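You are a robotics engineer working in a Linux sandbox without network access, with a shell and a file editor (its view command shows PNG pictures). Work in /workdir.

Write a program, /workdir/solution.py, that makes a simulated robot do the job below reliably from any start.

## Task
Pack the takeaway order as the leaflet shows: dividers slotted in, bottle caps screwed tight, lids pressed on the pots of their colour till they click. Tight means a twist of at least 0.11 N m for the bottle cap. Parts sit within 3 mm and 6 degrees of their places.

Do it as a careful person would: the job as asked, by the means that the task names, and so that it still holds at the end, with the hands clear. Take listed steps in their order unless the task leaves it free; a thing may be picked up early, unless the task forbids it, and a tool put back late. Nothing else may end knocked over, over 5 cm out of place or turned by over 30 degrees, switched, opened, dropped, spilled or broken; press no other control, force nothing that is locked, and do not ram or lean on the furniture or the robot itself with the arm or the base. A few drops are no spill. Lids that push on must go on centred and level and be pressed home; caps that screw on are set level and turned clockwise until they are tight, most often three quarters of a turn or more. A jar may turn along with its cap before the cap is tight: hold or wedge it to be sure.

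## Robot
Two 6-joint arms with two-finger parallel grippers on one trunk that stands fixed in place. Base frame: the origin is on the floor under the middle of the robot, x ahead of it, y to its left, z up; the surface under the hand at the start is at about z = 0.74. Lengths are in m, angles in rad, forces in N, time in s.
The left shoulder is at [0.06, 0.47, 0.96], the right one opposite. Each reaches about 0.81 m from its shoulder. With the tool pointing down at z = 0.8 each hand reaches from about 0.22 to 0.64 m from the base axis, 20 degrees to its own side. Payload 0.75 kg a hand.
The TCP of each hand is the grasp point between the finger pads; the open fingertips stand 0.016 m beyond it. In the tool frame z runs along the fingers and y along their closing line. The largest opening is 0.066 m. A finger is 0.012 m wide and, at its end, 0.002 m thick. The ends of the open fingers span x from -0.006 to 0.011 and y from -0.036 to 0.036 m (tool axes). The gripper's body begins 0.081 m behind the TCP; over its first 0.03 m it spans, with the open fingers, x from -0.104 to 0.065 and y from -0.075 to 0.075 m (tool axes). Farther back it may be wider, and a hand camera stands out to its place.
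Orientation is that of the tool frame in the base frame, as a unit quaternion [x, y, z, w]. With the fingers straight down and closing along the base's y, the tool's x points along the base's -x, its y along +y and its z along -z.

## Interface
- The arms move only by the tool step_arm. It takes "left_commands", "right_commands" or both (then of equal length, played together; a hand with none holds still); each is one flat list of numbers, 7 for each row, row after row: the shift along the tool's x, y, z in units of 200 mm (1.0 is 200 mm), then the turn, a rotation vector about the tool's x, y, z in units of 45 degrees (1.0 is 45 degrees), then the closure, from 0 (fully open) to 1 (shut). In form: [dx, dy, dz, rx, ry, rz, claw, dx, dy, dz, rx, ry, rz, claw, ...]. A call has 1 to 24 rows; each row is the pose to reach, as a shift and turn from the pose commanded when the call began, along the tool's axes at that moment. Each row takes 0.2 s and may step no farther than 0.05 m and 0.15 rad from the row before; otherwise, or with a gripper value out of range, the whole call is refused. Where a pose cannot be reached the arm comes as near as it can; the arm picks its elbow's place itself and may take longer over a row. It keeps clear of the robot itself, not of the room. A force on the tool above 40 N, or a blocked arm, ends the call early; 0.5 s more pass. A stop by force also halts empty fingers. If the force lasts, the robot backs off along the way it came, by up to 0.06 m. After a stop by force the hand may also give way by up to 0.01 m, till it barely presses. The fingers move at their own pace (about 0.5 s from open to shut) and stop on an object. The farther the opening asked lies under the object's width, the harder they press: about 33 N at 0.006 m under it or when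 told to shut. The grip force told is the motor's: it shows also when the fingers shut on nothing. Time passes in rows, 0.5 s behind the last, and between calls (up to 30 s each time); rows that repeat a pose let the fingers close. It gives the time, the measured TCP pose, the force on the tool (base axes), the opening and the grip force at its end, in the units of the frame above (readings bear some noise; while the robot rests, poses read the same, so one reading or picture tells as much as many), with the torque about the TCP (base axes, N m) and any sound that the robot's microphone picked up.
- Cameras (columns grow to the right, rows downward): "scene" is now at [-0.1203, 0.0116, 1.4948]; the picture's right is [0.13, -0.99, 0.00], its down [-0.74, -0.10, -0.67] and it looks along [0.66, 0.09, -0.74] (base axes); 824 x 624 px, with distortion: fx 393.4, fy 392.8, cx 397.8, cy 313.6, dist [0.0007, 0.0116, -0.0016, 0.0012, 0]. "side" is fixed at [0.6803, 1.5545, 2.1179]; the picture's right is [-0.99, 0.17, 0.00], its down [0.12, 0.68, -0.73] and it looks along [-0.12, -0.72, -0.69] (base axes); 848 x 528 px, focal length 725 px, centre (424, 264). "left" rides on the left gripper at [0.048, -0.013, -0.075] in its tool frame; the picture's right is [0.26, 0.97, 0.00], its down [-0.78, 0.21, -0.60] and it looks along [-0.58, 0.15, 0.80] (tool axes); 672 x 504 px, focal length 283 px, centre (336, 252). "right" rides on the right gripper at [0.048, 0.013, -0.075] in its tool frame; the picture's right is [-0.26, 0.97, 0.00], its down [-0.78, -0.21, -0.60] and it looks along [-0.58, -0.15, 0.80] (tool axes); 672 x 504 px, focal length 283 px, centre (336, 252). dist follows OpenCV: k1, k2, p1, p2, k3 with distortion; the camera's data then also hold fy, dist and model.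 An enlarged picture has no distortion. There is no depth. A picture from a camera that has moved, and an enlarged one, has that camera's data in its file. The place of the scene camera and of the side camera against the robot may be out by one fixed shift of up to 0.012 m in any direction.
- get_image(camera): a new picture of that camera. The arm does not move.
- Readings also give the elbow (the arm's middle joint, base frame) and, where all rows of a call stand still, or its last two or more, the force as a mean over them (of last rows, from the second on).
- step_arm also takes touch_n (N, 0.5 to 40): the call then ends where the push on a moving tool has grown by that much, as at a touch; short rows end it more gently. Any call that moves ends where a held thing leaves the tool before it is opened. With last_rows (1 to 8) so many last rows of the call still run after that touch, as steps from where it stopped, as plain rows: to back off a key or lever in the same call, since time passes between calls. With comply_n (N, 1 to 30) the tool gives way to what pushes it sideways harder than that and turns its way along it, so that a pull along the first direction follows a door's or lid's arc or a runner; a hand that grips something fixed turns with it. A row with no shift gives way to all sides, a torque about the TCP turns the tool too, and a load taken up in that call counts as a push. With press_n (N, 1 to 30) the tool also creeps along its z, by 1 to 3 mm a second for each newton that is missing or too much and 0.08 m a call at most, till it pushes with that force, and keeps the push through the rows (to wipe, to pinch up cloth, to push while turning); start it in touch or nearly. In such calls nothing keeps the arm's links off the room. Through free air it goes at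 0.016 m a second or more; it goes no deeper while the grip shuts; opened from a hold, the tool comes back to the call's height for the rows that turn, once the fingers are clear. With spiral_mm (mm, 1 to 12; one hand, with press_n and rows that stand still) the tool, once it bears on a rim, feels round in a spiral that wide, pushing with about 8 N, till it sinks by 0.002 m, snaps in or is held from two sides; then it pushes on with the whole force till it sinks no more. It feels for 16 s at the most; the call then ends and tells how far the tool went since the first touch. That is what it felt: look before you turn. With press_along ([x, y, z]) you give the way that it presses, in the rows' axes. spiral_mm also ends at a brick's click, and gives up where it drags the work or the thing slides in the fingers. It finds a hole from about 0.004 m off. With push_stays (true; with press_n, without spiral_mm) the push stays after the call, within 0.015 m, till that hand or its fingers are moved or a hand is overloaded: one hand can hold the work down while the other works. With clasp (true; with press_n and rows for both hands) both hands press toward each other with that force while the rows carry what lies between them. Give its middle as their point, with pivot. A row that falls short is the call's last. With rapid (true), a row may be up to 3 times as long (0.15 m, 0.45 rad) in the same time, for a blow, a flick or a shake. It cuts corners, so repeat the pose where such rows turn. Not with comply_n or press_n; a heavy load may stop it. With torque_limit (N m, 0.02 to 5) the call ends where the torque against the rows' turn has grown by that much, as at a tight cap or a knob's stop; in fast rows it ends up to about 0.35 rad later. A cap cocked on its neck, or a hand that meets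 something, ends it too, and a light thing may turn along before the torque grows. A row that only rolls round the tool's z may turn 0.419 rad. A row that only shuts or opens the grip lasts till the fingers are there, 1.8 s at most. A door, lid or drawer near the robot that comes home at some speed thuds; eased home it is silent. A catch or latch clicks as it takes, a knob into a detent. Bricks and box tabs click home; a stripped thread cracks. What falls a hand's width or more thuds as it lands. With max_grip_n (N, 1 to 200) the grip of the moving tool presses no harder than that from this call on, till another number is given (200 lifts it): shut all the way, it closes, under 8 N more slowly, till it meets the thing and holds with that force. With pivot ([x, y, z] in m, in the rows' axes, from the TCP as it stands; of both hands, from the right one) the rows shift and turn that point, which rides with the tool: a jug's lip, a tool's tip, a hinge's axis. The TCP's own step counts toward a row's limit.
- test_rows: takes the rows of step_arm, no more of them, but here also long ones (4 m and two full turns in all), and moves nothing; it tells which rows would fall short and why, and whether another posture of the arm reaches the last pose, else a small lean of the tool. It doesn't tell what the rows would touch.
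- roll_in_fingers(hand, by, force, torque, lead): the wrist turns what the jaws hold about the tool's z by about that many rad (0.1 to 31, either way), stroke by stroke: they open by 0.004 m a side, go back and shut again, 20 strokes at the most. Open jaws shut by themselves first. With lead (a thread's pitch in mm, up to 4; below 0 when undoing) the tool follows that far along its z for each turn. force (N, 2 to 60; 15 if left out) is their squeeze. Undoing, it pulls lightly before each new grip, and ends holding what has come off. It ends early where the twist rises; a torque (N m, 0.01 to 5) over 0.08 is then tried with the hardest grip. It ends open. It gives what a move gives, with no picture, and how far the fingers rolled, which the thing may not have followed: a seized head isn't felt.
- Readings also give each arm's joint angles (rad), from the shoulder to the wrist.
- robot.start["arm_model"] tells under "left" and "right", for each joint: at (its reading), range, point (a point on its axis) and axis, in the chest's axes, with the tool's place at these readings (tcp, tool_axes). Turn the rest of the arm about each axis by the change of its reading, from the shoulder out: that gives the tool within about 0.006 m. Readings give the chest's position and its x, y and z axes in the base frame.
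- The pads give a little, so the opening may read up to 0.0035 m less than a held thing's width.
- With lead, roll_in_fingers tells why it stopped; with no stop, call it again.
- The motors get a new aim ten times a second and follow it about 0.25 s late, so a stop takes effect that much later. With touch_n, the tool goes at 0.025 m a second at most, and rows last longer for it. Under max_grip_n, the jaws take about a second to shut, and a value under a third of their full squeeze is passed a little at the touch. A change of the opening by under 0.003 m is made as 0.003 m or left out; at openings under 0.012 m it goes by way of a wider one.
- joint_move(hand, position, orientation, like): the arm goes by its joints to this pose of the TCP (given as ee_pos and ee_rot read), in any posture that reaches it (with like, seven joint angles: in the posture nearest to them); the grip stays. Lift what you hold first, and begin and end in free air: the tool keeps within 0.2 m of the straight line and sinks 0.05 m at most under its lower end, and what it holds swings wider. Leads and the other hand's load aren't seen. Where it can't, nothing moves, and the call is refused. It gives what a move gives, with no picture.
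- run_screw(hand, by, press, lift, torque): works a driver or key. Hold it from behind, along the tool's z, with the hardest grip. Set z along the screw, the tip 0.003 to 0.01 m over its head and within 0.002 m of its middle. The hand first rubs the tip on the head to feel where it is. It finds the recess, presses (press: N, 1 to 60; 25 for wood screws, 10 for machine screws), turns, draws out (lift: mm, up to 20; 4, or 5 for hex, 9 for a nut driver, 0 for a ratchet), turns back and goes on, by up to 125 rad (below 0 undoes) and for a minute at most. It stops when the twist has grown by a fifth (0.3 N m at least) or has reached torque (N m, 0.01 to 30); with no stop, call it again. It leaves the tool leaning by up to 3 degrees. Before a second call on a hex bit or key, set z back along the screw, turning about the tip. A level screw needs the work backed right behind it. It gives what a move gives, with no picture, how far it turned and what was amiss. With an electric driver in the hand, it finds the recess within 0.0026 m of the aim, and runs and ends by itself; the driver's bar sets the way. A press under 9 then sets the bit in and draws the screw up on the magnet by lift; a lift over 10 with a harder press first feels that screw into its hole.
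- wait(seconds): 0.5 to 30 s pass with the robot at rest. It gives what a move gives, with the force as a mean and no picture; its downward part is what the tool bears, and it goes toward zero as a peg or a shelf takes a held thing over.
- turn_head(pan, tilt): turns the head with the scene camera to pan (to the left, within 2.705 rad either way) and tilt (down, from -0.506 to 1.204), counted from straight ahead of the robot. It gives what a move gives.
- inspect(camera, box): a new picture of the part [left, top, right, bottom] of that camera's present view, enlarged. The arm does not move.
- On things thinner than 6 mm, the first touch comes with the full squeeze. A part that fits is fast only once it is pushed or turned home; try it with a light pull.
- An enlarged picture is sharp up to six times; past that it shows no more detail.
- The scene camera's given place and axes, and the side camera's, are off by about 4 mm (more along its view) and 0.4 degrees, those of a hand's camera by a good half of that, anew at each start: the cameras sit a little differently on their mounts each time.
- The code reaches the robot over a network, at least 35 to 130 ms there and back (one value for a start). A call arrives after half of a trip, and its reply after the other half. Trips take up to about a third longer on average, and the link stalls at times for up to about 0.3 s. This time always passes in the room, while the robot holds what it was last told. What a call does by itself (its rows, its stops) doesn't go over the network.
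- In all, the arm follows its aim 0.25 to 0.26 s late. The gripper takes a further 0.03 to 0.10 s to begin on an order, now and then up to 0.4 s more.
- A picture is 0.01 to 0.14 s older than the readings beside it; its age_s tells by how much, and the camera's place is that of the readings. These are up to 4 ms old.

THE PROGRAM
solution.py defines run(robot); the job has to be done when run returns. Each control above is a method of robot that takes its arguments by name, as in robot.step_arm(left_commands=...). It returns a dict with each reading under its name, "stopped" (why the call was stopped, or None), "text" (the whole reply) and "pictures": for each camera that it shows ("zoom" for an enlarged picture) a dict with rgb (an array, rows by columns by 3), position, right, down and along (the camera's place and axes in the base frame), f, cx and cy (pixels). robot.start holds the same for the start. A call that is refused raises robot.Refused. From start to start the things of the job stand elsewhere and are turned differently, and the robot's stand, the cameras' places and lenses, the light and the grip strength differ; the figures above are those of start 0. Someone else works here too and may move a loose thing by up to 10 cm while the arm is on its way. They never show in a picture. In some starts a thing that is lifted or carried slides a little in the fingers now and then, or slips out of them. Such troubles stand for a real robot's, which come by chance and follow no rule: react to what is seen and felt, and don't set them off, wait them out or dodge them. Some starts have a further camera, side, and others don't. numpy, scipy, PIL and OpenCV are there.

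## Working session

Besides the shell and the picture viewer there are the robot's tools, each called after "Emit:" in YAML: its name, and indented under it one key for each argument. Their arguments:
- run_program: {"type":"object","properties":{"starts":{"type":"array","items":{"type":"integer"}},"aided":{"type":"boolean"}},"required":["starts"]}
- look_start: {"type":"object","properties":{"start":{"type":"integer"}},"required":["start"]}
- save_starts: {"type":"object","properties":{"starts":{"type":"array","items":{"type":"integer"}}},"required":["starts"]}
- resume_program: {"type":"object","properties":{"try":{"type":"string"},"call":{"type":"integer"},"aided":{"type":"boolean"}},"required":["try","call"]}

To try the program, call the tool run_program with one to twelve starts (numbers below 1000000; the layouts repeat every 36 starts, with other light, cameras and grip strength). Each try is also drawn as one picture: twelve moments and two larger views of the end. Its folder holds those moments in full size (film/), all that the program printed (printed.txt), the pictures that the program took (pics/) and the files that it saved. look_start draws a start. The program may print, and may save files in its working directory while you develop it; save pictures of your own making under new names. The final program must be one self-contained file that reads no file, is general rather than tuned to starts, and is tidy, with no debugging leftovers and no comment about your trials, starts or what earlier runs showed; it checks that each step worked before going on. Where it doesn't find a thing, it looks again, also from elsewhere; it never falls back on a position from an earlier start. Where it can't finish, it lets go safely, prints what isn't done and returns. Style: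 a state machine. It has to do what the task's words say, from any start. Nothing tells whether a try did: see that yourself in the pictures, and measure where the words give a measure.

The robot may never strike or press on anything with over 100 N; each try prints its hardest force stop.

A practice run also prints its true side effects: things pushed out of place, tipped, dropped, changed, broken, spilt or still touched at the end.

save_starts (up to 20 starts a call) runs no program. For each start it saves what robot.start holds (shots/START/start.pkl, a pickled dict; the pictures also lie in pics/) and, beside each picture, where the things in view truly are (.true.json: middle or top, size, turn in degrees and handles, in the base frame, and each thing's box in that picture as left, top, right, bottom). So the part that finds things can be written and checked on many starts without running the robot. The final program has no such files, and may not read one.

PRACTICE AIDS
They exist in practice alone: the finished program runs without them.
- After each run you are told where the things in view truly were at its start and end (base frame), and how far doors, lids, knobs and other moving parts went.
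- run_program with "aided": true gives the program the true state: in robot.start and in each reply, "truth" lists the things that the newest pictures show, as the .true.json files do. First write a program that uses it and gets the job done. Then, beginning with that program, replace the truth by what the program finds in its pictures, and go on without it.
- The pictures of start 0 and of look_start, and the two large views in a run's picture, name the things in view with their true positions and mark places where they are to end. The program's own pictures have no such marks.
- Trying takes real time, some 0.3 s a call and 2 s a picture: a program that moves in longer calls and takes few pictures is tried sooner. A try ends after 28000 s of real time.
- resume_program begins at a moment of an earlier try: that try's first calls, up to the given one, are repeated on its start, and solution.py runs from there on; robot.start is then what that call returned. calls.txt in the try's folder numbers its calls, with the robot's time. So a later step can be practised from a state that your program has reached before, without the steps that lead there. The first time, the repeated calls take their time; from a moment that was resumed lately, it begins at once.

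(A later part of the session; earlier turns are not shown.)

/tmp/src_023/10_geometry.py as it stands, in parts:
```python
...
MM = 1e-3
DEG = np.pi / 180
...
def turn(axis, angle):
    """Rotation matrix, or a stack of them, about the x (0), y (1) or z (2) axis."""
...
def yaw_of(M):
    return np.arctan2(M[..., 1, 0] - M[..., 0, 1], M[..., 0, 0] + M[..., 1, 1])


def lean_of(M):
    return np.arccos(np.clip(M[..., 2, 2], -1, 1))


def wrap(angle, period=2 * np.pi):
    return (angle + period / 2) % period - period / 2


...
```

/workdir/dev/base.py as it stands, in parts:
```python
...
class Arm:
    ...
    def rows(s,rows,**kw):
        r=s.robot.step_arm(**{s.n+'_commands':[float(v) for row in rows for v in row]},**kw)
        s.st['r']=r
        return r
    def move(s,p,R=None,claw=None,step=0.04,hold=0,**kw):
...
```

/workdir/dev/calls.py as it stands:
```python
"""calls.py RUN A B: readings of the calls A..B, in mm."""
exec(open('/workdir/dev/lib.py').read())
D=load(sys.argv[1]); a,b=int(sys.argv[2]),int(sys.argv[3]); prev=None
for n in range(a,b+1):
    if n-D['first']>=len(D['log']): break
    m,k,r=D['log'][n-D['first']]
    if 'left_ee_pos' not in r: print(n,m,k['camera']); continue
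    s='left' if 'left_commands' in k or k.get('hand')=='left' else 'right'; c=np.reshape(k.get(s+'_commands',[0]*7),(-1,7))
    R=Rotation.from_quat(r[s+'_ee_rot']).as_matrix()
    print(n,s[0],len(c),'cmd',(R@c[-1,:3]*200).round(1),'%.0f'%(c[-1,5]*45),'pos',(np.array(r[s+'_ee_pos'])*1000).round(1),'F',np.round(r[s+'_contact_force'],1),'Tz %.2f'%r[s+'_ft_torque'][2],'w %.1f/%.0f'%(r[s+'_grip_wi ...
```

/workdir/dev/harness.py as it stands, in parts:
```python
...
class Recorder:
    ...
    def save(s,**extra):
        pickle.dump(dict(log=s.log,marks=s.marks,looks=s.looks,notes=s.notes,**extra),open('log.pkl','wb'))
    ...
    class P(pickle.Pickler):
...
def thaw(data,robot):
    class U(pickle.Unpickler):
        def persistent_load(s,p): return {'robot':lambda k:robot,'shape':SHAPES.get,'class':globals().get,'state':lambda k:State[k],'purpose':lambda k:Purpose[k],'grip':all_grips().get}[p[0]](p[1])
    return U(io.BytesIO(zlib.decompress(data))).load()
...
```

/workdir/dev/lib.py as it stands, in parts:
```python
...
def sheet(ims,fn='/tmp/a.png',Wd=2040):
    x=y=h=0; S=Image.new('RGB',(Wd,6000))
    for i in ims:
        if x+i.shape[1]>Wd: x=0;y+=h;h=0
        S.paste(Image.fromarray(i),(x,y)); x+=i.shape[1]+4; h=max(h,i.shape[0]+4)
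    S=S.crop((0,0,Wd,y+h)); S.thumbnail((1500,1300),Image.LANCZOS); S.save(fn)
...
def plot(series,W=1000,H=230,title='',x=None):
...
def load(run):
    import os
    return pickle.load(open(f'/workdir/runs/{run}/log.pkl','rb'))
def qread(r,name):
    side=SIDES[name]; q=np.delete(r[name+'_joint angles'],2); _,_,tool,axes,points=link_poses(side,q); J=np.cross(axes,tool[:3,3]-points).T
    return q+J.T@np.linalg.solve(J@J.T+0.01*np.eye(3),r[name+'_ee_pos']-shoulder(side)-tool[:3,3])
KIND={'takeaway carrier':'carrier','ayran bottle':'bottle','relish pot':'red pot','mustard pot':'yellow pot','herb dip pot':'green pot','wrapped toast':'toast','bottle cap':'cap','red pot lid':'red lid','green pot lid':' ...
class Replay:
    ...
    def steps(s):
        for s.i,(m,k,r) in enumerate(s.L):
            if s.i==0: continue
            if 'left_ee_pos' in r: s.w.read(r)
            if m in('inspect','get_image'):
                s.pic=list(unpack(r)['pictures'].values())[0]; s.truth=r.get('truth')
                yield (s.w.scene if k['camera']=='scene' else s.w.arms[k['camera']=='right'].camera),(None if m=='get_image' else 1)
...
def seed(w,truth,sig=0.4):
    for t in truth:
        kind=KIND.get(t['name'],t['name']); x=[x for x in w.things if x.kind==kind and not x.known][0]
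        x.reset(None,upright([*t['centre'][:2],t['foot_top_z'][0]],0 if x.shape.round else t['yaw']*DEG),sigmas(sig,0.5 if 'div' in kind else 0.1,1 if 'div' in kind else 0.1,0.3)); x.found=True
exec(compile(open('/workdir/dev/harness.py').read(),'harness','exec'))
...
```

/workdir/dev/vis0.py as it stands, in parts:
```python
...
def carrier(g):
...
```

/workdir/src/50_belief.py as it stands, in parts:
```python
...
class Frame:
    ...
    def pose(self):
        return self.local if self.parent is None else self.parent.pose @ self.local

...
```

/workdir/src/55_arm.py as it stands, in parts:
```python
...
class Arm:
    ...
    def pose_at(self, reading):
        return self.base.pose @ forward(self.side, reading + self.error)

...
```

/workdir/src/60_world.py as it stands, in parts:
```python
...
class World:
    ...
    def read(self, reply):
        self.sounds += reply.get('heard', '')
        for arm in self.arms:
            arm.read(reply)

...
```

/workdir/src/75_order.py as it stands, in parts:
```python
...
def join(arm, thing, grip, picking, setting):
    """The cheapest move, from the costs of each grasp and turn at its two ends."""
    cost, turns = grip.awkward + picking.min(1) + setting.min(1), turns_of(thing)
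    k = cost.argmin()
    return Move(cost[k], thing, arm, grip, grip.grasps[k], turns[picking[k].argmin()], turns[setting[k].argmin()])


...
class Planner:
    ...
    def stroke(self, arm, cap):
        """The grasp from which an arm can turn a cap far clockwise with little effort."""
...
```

View /tmp/a.png

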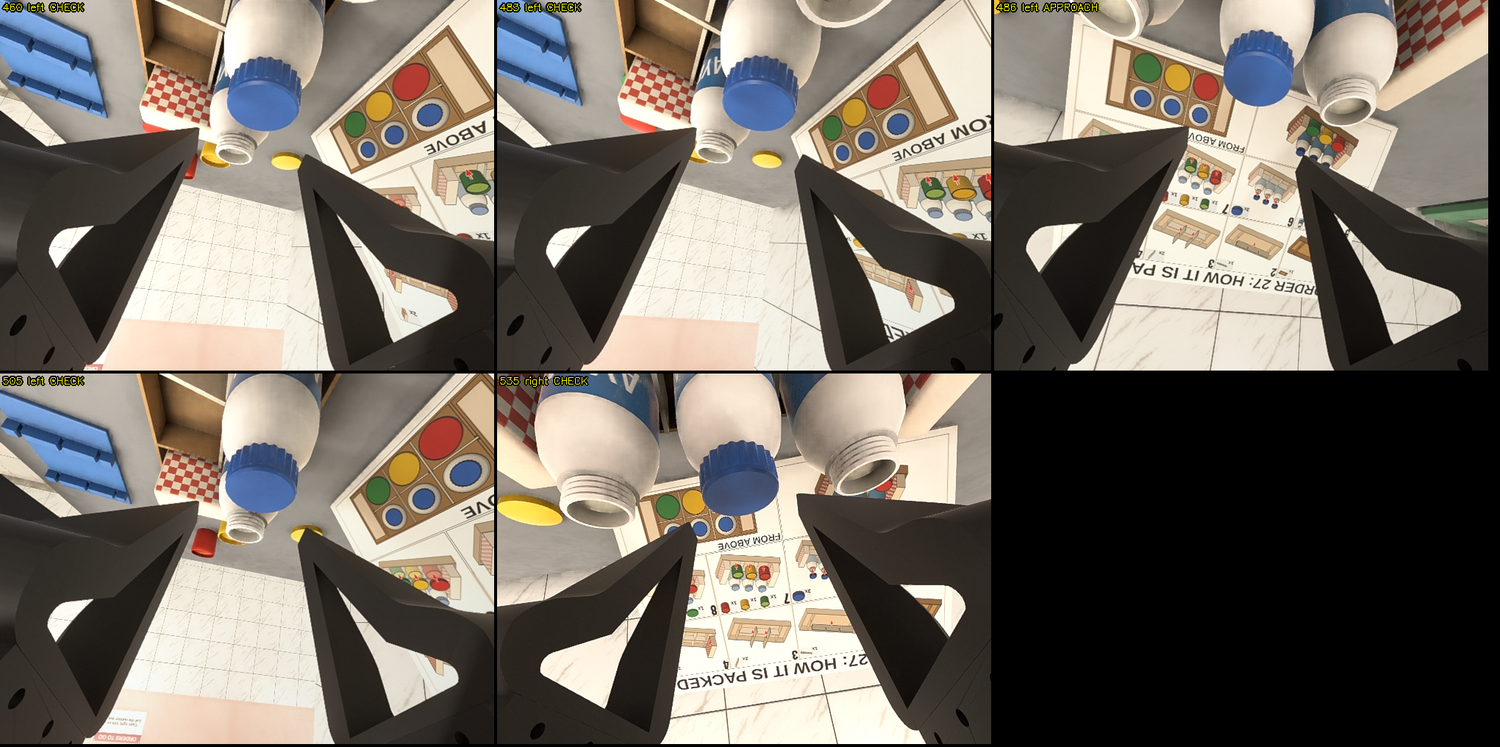

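```bash
cd /workdir; export OMP_NUM_THREADS=1 OPENBLAS_NUM_THREADS=1; cat > dev/strokes.py <<'E'
"""strokes.py [-v] RUN...: sideways wander of the pads in every screw stroke."""
exec(open('/workdir/dev/lib.py').read())
V='-v' in sys.argv; rows=[]
for run in [a for a in sys.argv[1:] if a[0]!='-']:
    D=load(run); M=D['marks']; f=D['first']
    for (n,st,data),(n2,_,data2) in zip(M,M[1:]):
        if st!='SCREW': continue
        job=thaw(data,None); m=job.move; a=m.arm; j2=thaw(data2,None); a=j2.move.arm; out=[]; p0=None; worst=0
        axis=(j2.world.carrier.pose@j2.move.slot.below.place)[:2,3]
        for k in range(n+1,n2+1):
            name,kw,r=D['log'][k-f]
            if name!='step_arm': continue
            q=qread(r,a.name); P=a.pose_at(q)@inv(m.grasp)
            if 'max_grip_n' in kw: p0=P
            if p0 is not None:
                d=(P[:2,3]-axis)/MM; worst=max(worst,norm(d))
                if 'torque_limit' in kw or P is p0: out.append('(%.0f,%.0f)%s'%(*d,'S' if r['stopped'] else ''))
        lean=lean_of(m.grasp@pose(turn(0,np.pi)))/DEG
        rows.append((lean,m.slot.turned/DEG,worst,m.span/DEG,j2.move.slot.stops))
        if V: print(run[4:],n,a.name[0],'lean %.0f span %.0f turned %.0f'%(lean,m.span/DEG,m.slot.turned/DEG),' '.join(out),'worst %.1f'%worst)
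R=np.array(rows)
for lean in np.unique(R[:,0].round()):
    s=R[R[:,0].round()==lean]; print('lean',lean,'n',len(s),'median %.1f p90 %.1f max %.1f'%(np.median(s[:,2]),np.percentile(s[:,2],90),s[:,2].max()), 'late', np.sort(s[s[:,1]>450,2])[::-1][:8].round())
E
python3 dev/strokes.py $(cd runs; ls -d 026_start*); python3 dev/strokes.py -v 026_start39 026_start40 026_start42 | cut -c1-170
```

```text
lean 0.0 n 47 median 2.7 p90 4.1 max 6.3 late [6. 5. 4. 4. 4. 4. 2. 2.]
lean 8.0 n 11 median 2.2 p90 4.1 max 4.3 late [4. 4. 3. 2.]
lean 15.0 n 8 median 3.3 p90 6.5 max 7.2 late [7. 6.]
lean 22.0 n 5 median 3.5 p90 3.7 max 3.8 late [4.]
lean 29.0 n 25 median 4.2 p90 8.1 max 10.7 late [11.  9.  8.  8.  7.  7.  7.  7.]
lean 36.0 n 20 median 7.3 p90 9.4 max 12.0 late [12. 10.  9.  9.  9.  9.  9.  8.]
start39 338 l lean 36 span 105 turned 0 (-6,1) (-0,1) (4,2) worst 5.5
start39 360 l lean 36 span 98 turned 103 (2,1) (-4,-0) (-3,-2) worst 4.4
start39 379 l lean 36 span 98 turned 200 (-4,0) (-2,-0) (-0,-2) worst 3.6
start39 398 l lean 36 span 98 turned 297 (-4,-0) (-2,-0) (-0,-1) worst 3.8
start39 422 l lean 36 span 90 turned 396 (1,-2) (-2,-0) (-2,-0) worst 2.6
start39 445 l lean 36 span 90 turned 479 (0,-1) (-3,1) (-1,-0) worst 3.3
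start39 465 l lean 36 span 98 turned 563 (-2,-1) (-5,2)S (7,4)S worst 7.5
start39 488 l lean 36 span 98 turned 649 (3,7) (-7,-5) (-4,-6) worst 8.8
start39 511 r lean 36 span 75 turned 746 (-3,-7) (-4,-4)S (-3,-2)S (-1,3) worst 8.0
start39 554 l lean 36 span 98 turned 817 (-2,2) (-2,3) (5,-2)S worst 5.1
start39 575 l lean 36 span 98 turned 913 (2,0) (-8,1)S (6,6)S worst 8.5
start39 655 r lean 29 span 105 turned 0 (-1,-2) (-1,-1) (-1,1) worst 2.9
start39 676 r lean 29 span 105 turned 105 (-1,-3) (-1,-1) (-1,1) worst 2.8
start39 693 r lean 29 span 105 turned 210 (-1,0) (-1,-1) (-0,-0) worst 1.9
start39 712 r lean 36 span 112 turned 315 (-1,-0) (-2,-1) (1,1) worst 2.5
start39 733 r lean 36 span 112 turned 426 (-0,1) (-5,-4) (1,2) worst 6.5
start39 752 r lean 29 span 98 turned 531 (-1,2) (-1,-4) (-0,3) worst 4.2
start39 773 r lean 29 span 98 turned 626 (-1,3) (0,-6) (-1,1) worst 5.7
start39 793 r lean 36 span 105 turned 722 (0,3) (-5,-6)S (-2,5) worst 7.7
start39 815 r lean 36 span 105 turned 814 (-1,4) (-2,-7)S (-5,9) worst 10.1
start39 838 r lean 36 span 105 turned 910 (-3,8) (1,-8)S (-5,11) worst 12.0
start39 863 r lean 29 span 90 turned 1011 (-3,10) (3,-8) (2,-1) worst 10.7
start39 898 r lean 36 span 105 turned 1100 (2,1) (-3,-6)S (-5,1)S (4,3) worst 7.1
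start39 926 r lean 36 span 105 turned 1201 (4,4) (-7,-5) (0,5) worst 8.7
start39 948 r lean 36 span 112 turned 1303 (3,6) (-3,-8) (-2,-8)S worst 9.3
start39 979 r lean 36 span 112 turned 1365 (3,-3) (-8,-5)S (-3,0)S worst 8.9
start40 336 l lean 0 span 315 turned 0 (-0,-0) (0,0) (-0,1) (-0,0) (-1,0) (-0,0) worst 0.7
start40 363 l lean 0 span 315 turned 297 (0,-0) (0,-1) (-0,0) (-0,1) (-1,1) (-0,-0)S (-1,-1) worst 2.2
start40 397 l lean 0 span 315 turned 609 (-1,-2) (-1,0)S (1,-0)S (0,0)S worst 2.3
start40 447 l lean 29 span 112 turned 0 (-0,-0) (-2,1) (1,1) worst 2.3
start40 467 l lean 29 span 112 turned 111 (-0,0) (-2,0) (-0,-1) worst 2.1
start40 488 l lean 29 span 112 turned 224 (-1,0) (-1,1) (0,0) worst 1.9
start40 509 l lean 29 span 112 turned 336 (-0,-3) (-2,1) (1,-0) worst 2.7
start40 533 l lean 29 span 112 turned 448 (-2,0) (-2,2) (4,2) worst 4.4
start40 554 l lean 29 span 112 turned 559 (4,1) (-7,1)S (5,5) worst 7.3
start40 576 l lean 29 span 112 turned 658 (4,4) (-8,-0) (2,-3)S worst 7.9
start40 594 l lean 29 span 112 turned 761 (3,-4) (-7,3)S (0,2) (2,-0)S worst 7.0
start40 616 l lean 29 span 112 turned 865 (0,-1) (-5,3) (5,0)S (2,0)S worst 5.6
start40 642 l lean 29 span 112 turned 959 (1,-1) (-5,4) (5,2)S (-1,-1)S worst 6.4
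start40 666 l lean 29 span 112 turned 1059 (-0,-2) (-3,6)S worst 7.1
start40 753 l lean 15 span 165 turned 0 (-1,1) (-1,1) (0,1) (1,1) worst 1.4
start40 773 l lean 8 span 158 turned 164 (-0,-0) (-1,1) (0,1) (0,0) worst 1.5
start40 793 l lean 8 span 158 turned 321 (-1,0) (-1,0) (1,0) (1,0) worst 1.4
start40 820 l lean 8 span 158 turned 477 (-0,2) (-1,1) (-1,-2)S (-0,1)S (1,1)S worst 2.2
start42 324 r lean 29 span 120 turned 0 (-1,0) (-2,-2) (1,-0) worst 3.0
start42 344 r lean 29 span 120 turned 119 (-0,-1) (-1,-1) (1,1) worst 2.1
start42 364 r lean 29 span 120 turned 239 (1,-0) (-2,-3) (-0,-0) worst 3.7
start42 384 r lean 29 span 120 turned 359 (0,-0) (-2,-3) (0,1) worst 3.6
start42 406 r lean 29 span 120 turned 478 (0,-0) (-2,-3) (1,-2)S (-3,3)S worst 4.2
start42 428 r lean 29 span 120 turned 591 (-1,4) (0,-9) (0,2)S (-2,1) worst 9.2
start42 451 r lean 29 span 120 turned 706 (-1,1) (0,-7) (-3,8)S (2,-3) worst 8.2
start42 475 r lean 29 span 120 turned 825 (4,-2) (-6,-3)S (-3,3)S (3,0)S worst 6.8
start42 569 r lean 8 span 180 turned 0 (-1,-1) (-0,-1) (1,-0) (1,0) worst 1.9
start42 591 r lean 8 span 172 turned 179 (1,-1) (-0,-1) (0,1) (-0,2) worst 2.2
start42 613 r lean 15 span 172 turned 350 (0,0) (-2,-3) (-1,-0) (1,2) worst 3.4
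start42 638 r lean 8 span 172 turned 520 (0,0) (-1,-1)S (-1,-1)S (-0,-1) (-0,-1)S (-0,-0)S (-2,2) (1,3)S worst 2.8
start42 678 r lean 8 span 158 turned 674 (0,2) (-1,-4)S (-0,1) (0,1)S (-3,-1)S (1,1)S worst 4.3
start42 751 l lean 8 span 172 turned 0 (-1,0) (-1,1) (1,0) (2,0) worst 2.1
start42 771 l lean 8 span 158 turned 171 (0,-1) (-2,1) (-1,1) (0,1) worst 2.1
start42 791 l lean 8 span 158 turned 326 (-1,1) (-2,-1) (0,-1) (1,-0) worst 2.7
start42 817 l lean 15 span 158 turned 483 (2,-1) (-7,1) (-2,1) (2,0)S (0,-1)S worst 7.2
start42 841 l lean 8 span 158 turned 621 (3,-2) (-4,1)S worst 4.1
lean 0.0 n 3 median 2.2 p90 2.3 max 2.3 late [2.]
lean 8.0 n 11 median 2.2 p90 4.1 max 4.3 late [4. 4. 3. 2.]
lean 15.0 n 3 median 3.4 p90 6.4 max 7.2 late [7.]
lean 29.0 n 25 median 4.2 p90 8.1 max 10.7 late [11.  9.  8.  8.  7.  7.  7.  7.]
lean 36.0 n 20 median 7.3 p90 9.4 max 12.0 late [12. 10.  9.  9.  9.  9.  9.  8.]
```

```bash
cd /workdir; export OMP_NUM_THREADS=1 OPENBLAS_NUM_THREADS=1; cat > dev/tight.py <<'E'
"""tight.py RUN...: true turn of cap against bottle after every stroke."""
exec(open('/workdir/dev/lib.py').read())
for run in [a for a in sys.argv[1:] if a[0]!='-']:
    D=load(run); M=D['marks']; f=D['first']; line=[]; prev=None; cur=None
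    for i,((n,st,data),(n2,_,data2)) in enumerate(zip(M,M[1:])):
        if st not in('SCREW',): continue
        j2=thaw(data2,None); m=j2.move; p=m.thing.position
        def rel(k):
            T=D['log'][k-f][2].get('truth') or []
            c=[t for t in T if t['name']=='bottle cap' and norm(np.array(t['centre'][:2])-p[:2])<.025]; b=[t for t in T if t['name']=='ayran bottle' and norm(np.array(t['centre'][:2])-p[:2])<.025]
            return (c[0],b[0]) if c and b else None
        k0=max(k for k in range(n-6,n+3) if D['log'][k-f][0]=='get_image'); k1=[k for k in range(n2+1,min(n2+8,len(D['log'])+f)) if D['log'][k-f][0]=='get_image']
        if not k1: continue
        a,b=rel(k0),rel(k1[0]); slot=j2.slots.index(m.slot)
        if slot!=cur:
            if line: print(' '.join(line))
            line=[run[4:]+' slot%d'%slot]; tot=0; cur=slot
        S=''.join('S' if D['log'][k-f][2]['stopped'] else '.' for k in range(n+1,n2+1) if 'torque_limit' in D['log'][k-f][1])
        lean=lean_of(m.grasp@pose(turn(0,np.pi)))/DEG
        if a and b:
            d=(-(b[0]['yaw']-b[1]['yaw'])+(a[0]['yaw']-a[1]['yaw'])+10)%360-10; tot+=d; db=(a[1]['yaw']-b[1]['yaw']+10)%360-10
            line.append('| L%.0f %s %.0f b%.0f z%.1f'%(lean,S,tot,db,(b[0]['foot_top_z'][0]-b[1]['foot_top_z'][0])*1e3) if tot>430 else '')
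        else: line.append('| ?')
    print(' '.join(line))
E
python3 dev/tight.py $(cd runs; ls -d 026_start*) | sed 's/  */ /g'; python3 - <<'E'
import pickle
D=pickle.load(open('/workdir/runs/026_start39/log.pkl','rb'))
print([t for t in D['log'][483][2]['truth'] if 'cap' in t['name']][0]); print(D['log'][475][2]['text'])
E
```

```text
start37 slot10 | L0 ....SSS 533 b56 z108.0
start37 slot8 | L0 ....SSS 535 b18 z108.0
start37 slot9 | L0 ....S. 540 b61 z108.0 | L0 SSS 540 b23 z108.0
start38 slot10 | L0 ....S. 531 b73 z108.0 | L0 SSS 540 b-1 z108.0
start38 slot9 | L0 ....SSS 533 b21 z108.0
start38 slot8 | L0 ....SSS 531 b42 z108.0
start39 slot9 | L36 .. 437 b2 z109.0 | L36 .. 524 b1 z108.0 | L36 SS 541 b68 z108.0 | L36 .. 541 b98 z108.0 | L36 SS. 541 b69 z108.0 | L36 .S 541 b87 z108.0 | L36 SS 541 b80 z108.0
start39 slot10 | L36 .. 500 b13 z108.0 | L29 .. 539 b48 z108.0 | L29 .. 539 b91 z108.0 | L36 S. 539 b80 z108.0 | L36 S. 540 b92 z108.0 | L36 S. 539 b97 z108.0 | L29 .. 539 b84 z108.0 | L36 SS. 539 b94 z108.0 | L36 .. 539 b93 z108.0 | L36 SS 539 b56 z108.0
start40 slot8 | L0 ....S. 533 b73 z108.0 | L0 SSS 540 b8 z108.0
start40 slot10 | L29 .. 444 b0 z109.0 | L29 .. 540 b16 z108.0 | L29 S. 540 b88 z108.0 | L29 .S 540 b91 z108.0 | L29 S.S 540 b94 z108.0 | L29 .SS 540 b87 z108.0 | L29 .SS 540 b87 z108.0 | L29 S 540 b48 z108.0
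start40 slot9 | L8 ... 473 b1 z109.0 | L8 .SSS 540 b24 z108.0
start41 slot9 | L0 ....S. 530 b76 z108.0 | L0 SSS 539 b27 z108.0
start41 slot8 | L0 ....SSS 539 b36 z108.0
start41 slot10 | L0 ....SSS 531 b23 z108.0
start42 slot9 | L29 .. 462 b4 z109.0 | L29 .SS 540 b35 z108.0 | L29 .S. 540 b119 z108.0 | L29 .S. 540 b125 z108.0 | L29 SSS 540 b114 z108.0
start42 slot10 | L15 ... 519 b1 z108.0 | L8 SS.SS.S 540 b134 z108.0 | L8 S.SSS 540 b86 z108.0
start42 slot8 | L8 ... 469 b1 z109.0 | L15 ..SS 540 b61 z108.0 | L8 S 540 b10 z108.0

start45 slot9 | L0 ..... 526 b49 z108.0 | L0 SSS 539 b57 z108.0
start45 slot10 | L0 ...SS.S 531 b81 z108.0 | L0 SS 538 b25 z108.0
start45 slot8 | L0 ...... 534 b91 z108.0 | L0 S.SSS 540 b140 z108.0
start50 slot9 | L0 ....S. 528 b56 z108.0 | L0 SSS 540 b14 z108.0
start50 slot8 | L0 ....SSS 534 b30 z108.0
start50 slot10 | L0 ..... 528 b55 z108.0 | L0 SSS 540 b36 z108.0

start52 slot10 | L22 .. 463 b5 z109.0 | L22 .SSS 540 b15 z108.0
start52 slot9 | L0 ...SSS 533 b43 z108.0
start53 slot10 | L15 ... 439 b6 z109.0 | L15 ..S 535 b27 z108.0 | L15 SS 536 b23 z108.0
start53 slot9 | L0 ....SSS 534 b71 z108.0
start53 slot8 | L0 ....SSS 532 b17 z108.0
{'name': 'bottle cap', 'centre': [0.376, 0.173, 0.747], 'size': [0.037, 0.037, 0.015], 'yaw': -108.0, 'tilt': 0, 'foot_top_z': [0.74, 0.755]}
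clock: 668.2
left_ee_pos: [0.5206, 0.0355, 0.87]
left_ee_rot: [0.314, 0.906, -0.087, 0.27]
left_contact_force: [-4.8, 5.6, -0.9]
left_ft_torque: [-0.29, -0.15, -0.01]
left_grip_width: 0.0348
left_grip_force: 33.1
left_joint angles: [0.778, 0.731, 0.0, 1.199, -0.12, 0.644, 0.185]
left_elbow: [0.2339, 0.2979, 1.144]
right_ee_pos: [0.2473, -0.4816, 1.0997]
right_ee_rot: [-0.564, 0.761, 0.191, 0.259]
right_contact_force: [1.1, -0.6, -0.2]
right_ft_torque: [-0.01, 0.0, 0.01]
right_grip_width: 0.0633
right_grip_force: 0.0
right_joint angles: [-0.702, -0.534, 0.0, 2.073, 0.62, 1.838, -1.881]
right_elbow: [-0.018, -0.4039, 1.2479]
left joints allow a turn about the tool's z of: [3.142, -2.793]
chest position: [0.0, -0.0001, 0.9599]
chest axes: [[1.0, 0.0, 0.0], [0.0, 1.0, 0.0], [0.0, 0.0, 1.0]]
head pan, tilt: [0.012, 0.953]
stopped in row 11 (left hand): the torque grew by the amount asked; the commanded pose is now the measured one
```

```bash
cd /workdir; export OMP_NUM_THREADS=1 OPENBLAS_NUM_THREADS=1; grep -n "SCREW" runs/026_start38/notes.txt | head -20; python3 dev/calls.py 026_start38 335 405 | cut -c1-150
```

```text
75: 289  381.5 CHOOSE cap SCREW left span 315 cost 1.6 lean 0 off 0 
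77: 310  419.4 SCREW cap err [   0.1    0.     0.2    1.4    0.4 -149.9] fit 59/68
80: 313  421.4 CHOOSE cap SCREW left span 315 cost 1.5 lean 0 off 0 
82: 348  478.8 SCREW cap err [   0.2    0.1   -1.7   -0.1    0.3 -150.3] fit 60/68
85: 351  481.0 CHOOSE cap SCREW left span 315 cost 1.6 lean 0 off 0 
87: 380  521.7 SCREW cap err [   0.3    0.1   -3.6   -0.2   -0.6 -150.3] fit 59/68
97: 404  550.6 CHOOSE cap SCREW left span 315 cost 1.4 lean 0 off 0 
99: 427  592.4 SCREW cap err [   0.1   -0.     0.2   -0.5   -0.4 -165. ] fit 55/68
102: 430  594.6 CHOOSE cap SCREW left span 315 cost 1.4 lean 0 off 0 
104: 462  648.7 SCREW cap err [   0.1   -0.    -1.7   -1.2   -0.2 -165. ] fit 62/70
120: 504  699.2 CHOOSE cap SCREW left span 322 cost 1.4 lean 0 off 0 
122: 529  741.6 SCREW cap err [   0.1   -0.     0.    -0.7   -0.4 -165. ] fit 58/68
125: 532  743.8 CHOOSE cap SCREW left span 322 cost 1.4 lean 0 off 0 
127: 566  798.9 SCREW cap err [   0.1    0.    -1.9   -3.    -1.7 -165. ] fit 58/70
335 l 1 cmd [0. 0. 0.] -1 pos [474.9  89.7 871. ] F [-8.7 10.9 15.8] Tz -0.06 w 34.9/33   
336 l 1 cmd [-2.5  1.3 -5.1] 0 pos [474.7  89.8 871. ] F [ 5.5 -2.9 21.8] Tz 0.02 w 34.9/33   
337 l 8 cmd [-3.7  4.  -3.4] 60 pos [470.9  86.8 870.2] F [ 0.8  0.3 19.1] Tz 0.02 w 34.9/32  {'torque_limit': 0.11} 
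338 l 1 cmd [0. 0. 0.] -1 pos [470.6  86.8 870.2] F [ 8.7 -5.5 20.8] Tz -0.03 w 34.9/32   
339 l 1 cmd [-0.   0.5 -1.7] 0 pos [470.3  87.  870.3] F [ 14.2 -10.9  23.8] Tz 0.05 w 34.9/33   
340 l 10 cmd [-1.8 -0.8 15. ] 60 pos [465.7  87.  869.8] F [ 12.7 -10.8  14.3] Tz 0.18 w 34.9/33  {'torque_limit': 0.11} 
341 l 1 cmd [0. 0. 0.] -2 pos [465.4  87.1 869.8] F [ 11.6 -10.1  14.9] Tz -0.05 w 34.9/32   
342 l 8 cmd [ 0.6  3.7 -0.5] 60 pos [464.   87.1 869.9] F [-3.8  3.8 -0.1] Tz -0.06 w 34.9/33 stopped in row 3 (left hand): the torque grew by the amo
343 l 3 cmd [ -2.    3.8 -19.1] 0 pos [464.5  87.2 869.7] F [ 5.3 -5.7 16.3] Tz 0.06 w 34.9/33   
344 l 2 cmd [-1.4  2.4 -9.8] -0 pos [465.1  87.1 869.6] F [-10.4   9.2  19.3] Tz -0.05 w 34.9/32   
345 l 1 cmd [-0.9  1.9 -7. ] 0 pos [465.4  86.8 869.4] F [ 2.2 -2.9 27.2] Tz 0.09 w 34.9/33   
346 l 9 cmd [ 3.8 -0.4 14.7] 60 pos [465.   91.6 869.5] F [ 9.3 -9.8 15.3] Tz 0.28 w 34.9/33  {'torque_limit': 0.11} 
347 l 1 cmd [-0.  0. -0.] -2 pos [465.   91.6 869.4] F [ 3.5 -3.8 16. ] Tz -0.06 w 34.9/33   
348 l 3 cmd [ 3.1 -5.9 20.7] -0 pos [464.5  92.5 869.9] F [-12.   11.5  -3.3] Tz -0.07 w 34.9/33   
349 l 1 cmd [-0.  0. -0.] 0 pos [465.1  91.7 869.3] F [ 9.3 -9.6  0.9] Tz 0.00 w 50.0/0   
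350 l 3 cmd [ 1.3 -1.  44.4] -0 pos [464.6  92.1 899.4] F [ 1.4 -1.3 -6.3] Tz 0.01 w 50.0/0   
351 get_image left
352 l 2 cmd [-0.2  0.2  8.3] -0 pos [465.3  91.9 911.6] F [-1.6  1.3 -6.1] Tz -0.02 w 54.0/0   
353 l 24 cmd [-1.3  3.   1.5] -87 pos [468.6  93.2 916.3] F [ 1.2 -1.9 -3.2] Tz 0.01 w 54.0/0   
354 l 24 cmd [  4.1  -0.6 -16.1] -155 pos [466.   94.5 908.3] F [ 0.4 -0.3  0.4] Tz -0.01 w 54.0/0   
355 l 21 cmd [0.3 1.4 9. ] -69 pos [467.8  92.9 916.5] F [ 4.3 -4.2  1.7] Tz -0.01 w 54.0/0   
356 get_image left
357 l 1 cmd [0.7 1.5 2.5] 1 pos [468.3  94.1 909.6] F [ 20.3 -19.1   1.9] Tz 0.03 w 54.0/0   
358 get_image left
359 l 2 cmd [ -3.    0.5 -34.7] 1 pos [465.9  95.1 889. ] F [ 4.3 -4.8  3.9] Tz 0.04 w 54.0/0   
360 get_image left
361 l 2 cmd [  1.5   0.5 -17.5] 0 pos [466.5  94.6 875.7] F [ 0.9 -1.6  4.5] Tz 0.04 w 54.0/0   
362 l 1 cmd [ 0.7 -0.5  2.9] -0 pos [466.3  94.9 874.4] F [-14.8  14.5  -1.2] Tz -0.02 w 54.0/0   
363 l 1 cmd [-1.  -1.  -0.1] 0 pos [466.6  94.4 874.3] F [-14.3  13.6  -1.4] Tz -0.05 w 54.0/0   
364 l 1 cmd [1.9 0.1 0.1] 0 pos [467.6  94.  873.8] F [-8.5  8.  -0.1] Tz 0.04 w 54.0/0   
365 l 1 cmd [-1.  -1.  -0.1] -0 pos [468.7  92.4 873.2] F [-14.7  14.4  -1.8] Tz -0.04 w 54.0/0   
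366 l 1 cmd [-2.4  4.4  0.3] 0 pos [468.   94.6 873.2] F [ 5.3 -4.6  2.1] Tz 0.01 w 54.0/0   
367 l 1 cmd [0. 0. 0.] -0 pos [467.6  94.8 873.1] F [-2.1  1.9  0.7] Tz 0.00 w 35.7/33  {'max_grip_n': 60} 
368 l 2 cmd [ -2.4  -3.  -10.2] 0 pos [468.7  94.2 872.9] F [ 1.4 -0.9 11.1] Tz 0.08 w 35.7/33   
369 l 2 cmd [-3.4  1.2 -9.7] 0 pos [468.4  93.9 872.5] F [ 0.4  1.4 16.2] Tz 0.01 w 35.7/33   
370 l 1 cmd [-2.4  0.8 -7.2] 0 pos [467.7  93.8 872.4] F [-9.4 10.8 17.6] Tz 0.03 w 35.7/33   
371 l 8 cmd [ 4.1 -3.3  2.7] 60 pos [468.6  92.6 868.3] F [ 2.7 -1.8  1.6] Tz -0.05 w 35.1/30 stopped in row 3 (left hand): the torque grew by the amo
372 l 3 cmd [ -5.1   3.4 -19.1] 0 pos [468.3  93.5 868.2] F [ 8.5 -8.8 15.4] Tz 0.05 w 34.9/31   
373 l 2 cmd [-2.7  1.8 -9.6] 0 pos [468.4  93.4 868.2] F [-8.2  8.6 16.6] Tz -0.03 w 34.9/30   
374 l 1 cmd [-1.9  1.3 -6.9] 0 pos [468.4  93.4 868.2] F [ 0.4  0.3 22.1] Tz 0.05 w 34.9/30   
375 l 8 cmd [ 4.4 -2.8  2.9] 60 pos [469.6  92.8 868.3] F [ 14.9 -14.4   4.3] Tz -0.04 w 34.9/30 stopped in row 3 (left hand): the torque grew by the 
376 l 3 cmd [ -6.9   4.4 -18.9] 0 pos [469.4  93.1 868.3] F [-3.   3.5 10.3] Tz -0.02 w 34.9/30   
377 l 2 cmd [-3.2  2.  -9.6] 0 pos [469.2  93.3 868.2] F [ 11.3 -11.2  21. ] Tz 0.05 w 34.9/30   
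378 l 1 cmd [-2.3  1.3 -7. ] 0 pos [468.9  93.6 868.1] F [ 14.5 -12.8  26.1] Tz 0.01 w 34.9/30   
379 l 8 cmd [ 5.  -4.1  2.8] 60 pos [468.3  93.4 867.8] F [ 4.2 -4.7  1.6] Tz -0.03 w 34.9/30 stopped in row 3 (left hand): the torque grew by the amo
380 l 1 cmd [ 0. -0. -0.] -0 pos [468.3  93.4 867.9] F [ 4.2 -4.   2.3] Tz -0.06 w 34.9/30   
381 l 1 cmd [-0. -0. -0.] 0 pos [468.6  93.6 867.9] F [-1.3  2.1 -0.2] Tz -0.02 w 50.0/0   
382 l 3 cmd [ 1.2 -1.1 44.4] -0 pos [467.5  94.7 902.7] F [ 2.5 -3.2 -4.8] Tz 0.02 w 50.0/0   
383 get_image left
384 l 2 cmd [-0.8  0.8  9. ] -0 pos [465.9  95.8 906.8] F [ 2.1 -1.8 -6.7] Tz -0.06 w 54.0/0   
385 l 24 cmd [ 375.8  114.3 -132.6] 105 pos [271.4 430.2 798.6] F [ 2.3 -1.   5.9] Tz 0.12 w 54.0/0   
386 l 1 cmd [-0.1  2.  -1.9] 0 pos [271.5 431.6 796.7] F [ 1.8 -1.5  4.2] Tz 0.10 w 54.0/0   
387 get_image left
388 l 2 cmd [ -0.4  -2.  -18.9] -0 pos [271.7 430.4 775.8] F [3.3 0.6 5.2] Tz 0.07 w 54.0/0   
389 get_image left
390 l 2 cmd [ -0.3   0.9 -17.2] 1 pos [271.1 431.1 758.6] F [ 1.4 -0.9  5.2] Tz 0.11 w 54.0/0   
391 l 1 cmd [ 0. -0. -0.] 0 pos [271.1 431.  757.7] F [-2.   0.1  1.4] Tz -0.05 w 35.7/18  {'max_grip_n': 20} 
392 l 3 cmd [ 8.1 -0.3 37.2] -1 pos [274.4 432.1 790.9] F [ 1.1 -1.1 -7.9] Tz 0.02 w 35.7/17   
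393 get_image left
394 l 19 cmd [-101.5 -335.1   80.1] 42 pos [413.5 122.  898.8] F [-7.1  6.5  1.2] Tz 0.05 w 35.7/17   
395 get_image left
396 l 1 cmd [-1.2 -5.1  2.3] 0 pos [413.1 115.6 890.9] F [ 12.7 -13.2  -2.2] Tz 0.01 w 35.7/18   
397 get_image left
398 l 1 cmd [  0.9   5.  -18.3] 0 pos [414.7 115.9 887.1] F [-0.1  1.   3.6] Tz 0.03 w 35.7/17   
399 l 1 cmd [-2.1  2.3  0.1] -1 pos [413.3 118.1 884.3] F [ 1.9 -3.6  1.9] Tz -0.03 w 35.7/17   
400 l 2 cmd [  0.   -2.6 -12.5] -0 pos [413.4 117.3 876.2] F [ 1.8 -1.4  3.7] Tz -0.01 w 35.7/17   
401 l 1 cmd [-0.4 -0.2 -3.8] 0 pos [413.6 117.3 872. ] F [ 3.1 -3.8  7.5] Tz 0.07 w 35.7/17   
402 l 1 cmd [ 0. -0.  0.] -0 pos [412.1 117.2 869.8] F [-0.8  1.9  1.9] Tz 0.04 w 45.8/0   
403 l 3 cmd [ 2.3 -1.9 52. ] -0 pos [412.4 118.  902.9] F [ 1.1 -1.6 -6.8] Tz 0.04 w 45.8/0   
404 get_image left
405 l 2 cmd [-0.1  0.2  9.5] -0 pos [412.  118.7 912.8] F [ 1.  -1.4 -6.9] Tz 0.00 w 53.8/0   
```

```bash
cd /workdir; export OMP_NUM_THREADS=1 OPENBLAS_NUM_THREADS=1; cat > dev/twist.py <<'E'
"""twist.py RUN...: torque read at the end of each turning call against the cap's true turn."""
exec(open('/workdir/dev/lib.py').read())
rows=[]
for run in [a for a in sys.argv[1:] if a[0]!='-']:
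    D=load(run); M=D['marks']; f=D['first']; cur=None
    for i,((n,st,data),(n2,_,data2)) in enumerate(zip(M,M[1:])):
        if st not in('SCREW',): continue
        j2=thaw(data2,None); m=j2.move; p=m.thing.position; arm=m.arm
        def rel(k):
            T=D['log'][k-f][2].get('truth') or []
            c=[t for t in T if t['name']=='bottle cap' and norm(np.array(t['centre'][:2])-p[:2])<.025]; b=[t for t in T if t['name']=='ayran bottle' and norm(np.array(t['centre'][:2])-p[:2])<.025]
            return (c[0],b[0]) if c and b else None
        k0=max(k for k in range(n-6,n+3) if D['log'][k-f][0]=='get_image'); k1=[k for k in range(n2+1,min(n2+8,len(D['log'])+f)) if D['log'][k-f][0]=='get_image']
        if not k1: continue
        a,b=rel(k0),rel(k1[0]); slot=j2.slots.index(m.slot)
        if slot!=cur: tot=0; cur=slot
        if not(a and b): continue
        lean=lean_of(m.grasp@pose(turn(0,np.pi)))/DEG; t0=tot
        tot+=(-(b[0]['yaw']-b[1]['yaw'])+(a[0]['yaw']-a[1]['yaw'])+10)%360-10; y=None; h=0
        for k in range(n+1,n2+1):
            name,kw,r=D['log'][k-f]
            if name!='step_arm': continue
            yy=yaw_of(arm.pose_at(qread(r,arm.name))@inv(m.grasp))
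            if 'max_grip_n' in kw: y=yy
            if y is not None: h+=wrap(y-yy)/DEG; y=yy
            if 'torque_limit' in kw: rows.append((lean,t0+h,tot,r[arm.name+'_ft_torque'][2],r[arm.name+'_contact_force'][2],bool(r['stopped']),D['log'][k-1-f][2][arm.name+'_ft_torque'][2]))
R=np.array(rows,float); np.save('/tmp/tw.npy',R)
ims=[]
for lo,hi in((0,1),(7,23),(28,40)):
    s=R[(R[:,0]>=lo)&(R[:,0]<=hi)]; u=s[s[:,5]==0]; v=s[s[:,5]==1]
    ims.append(plot([np.r_[u[:,3],np.full(len(v),np.nan)][:len(u)]],x=u[:,1],title='lean %d-%d Tz of unstopped calls; stops at %s'%(lo,hi,np.sort(v[:,1])[:8].round()),W=1400,H=330))
sheet(ims,Wd=1404)
E
python3 dev/twist.py $(cd runs; ls -d 026_start* 023_start* 022_start* 2>/dev/null)
```

```text
(no output)
```

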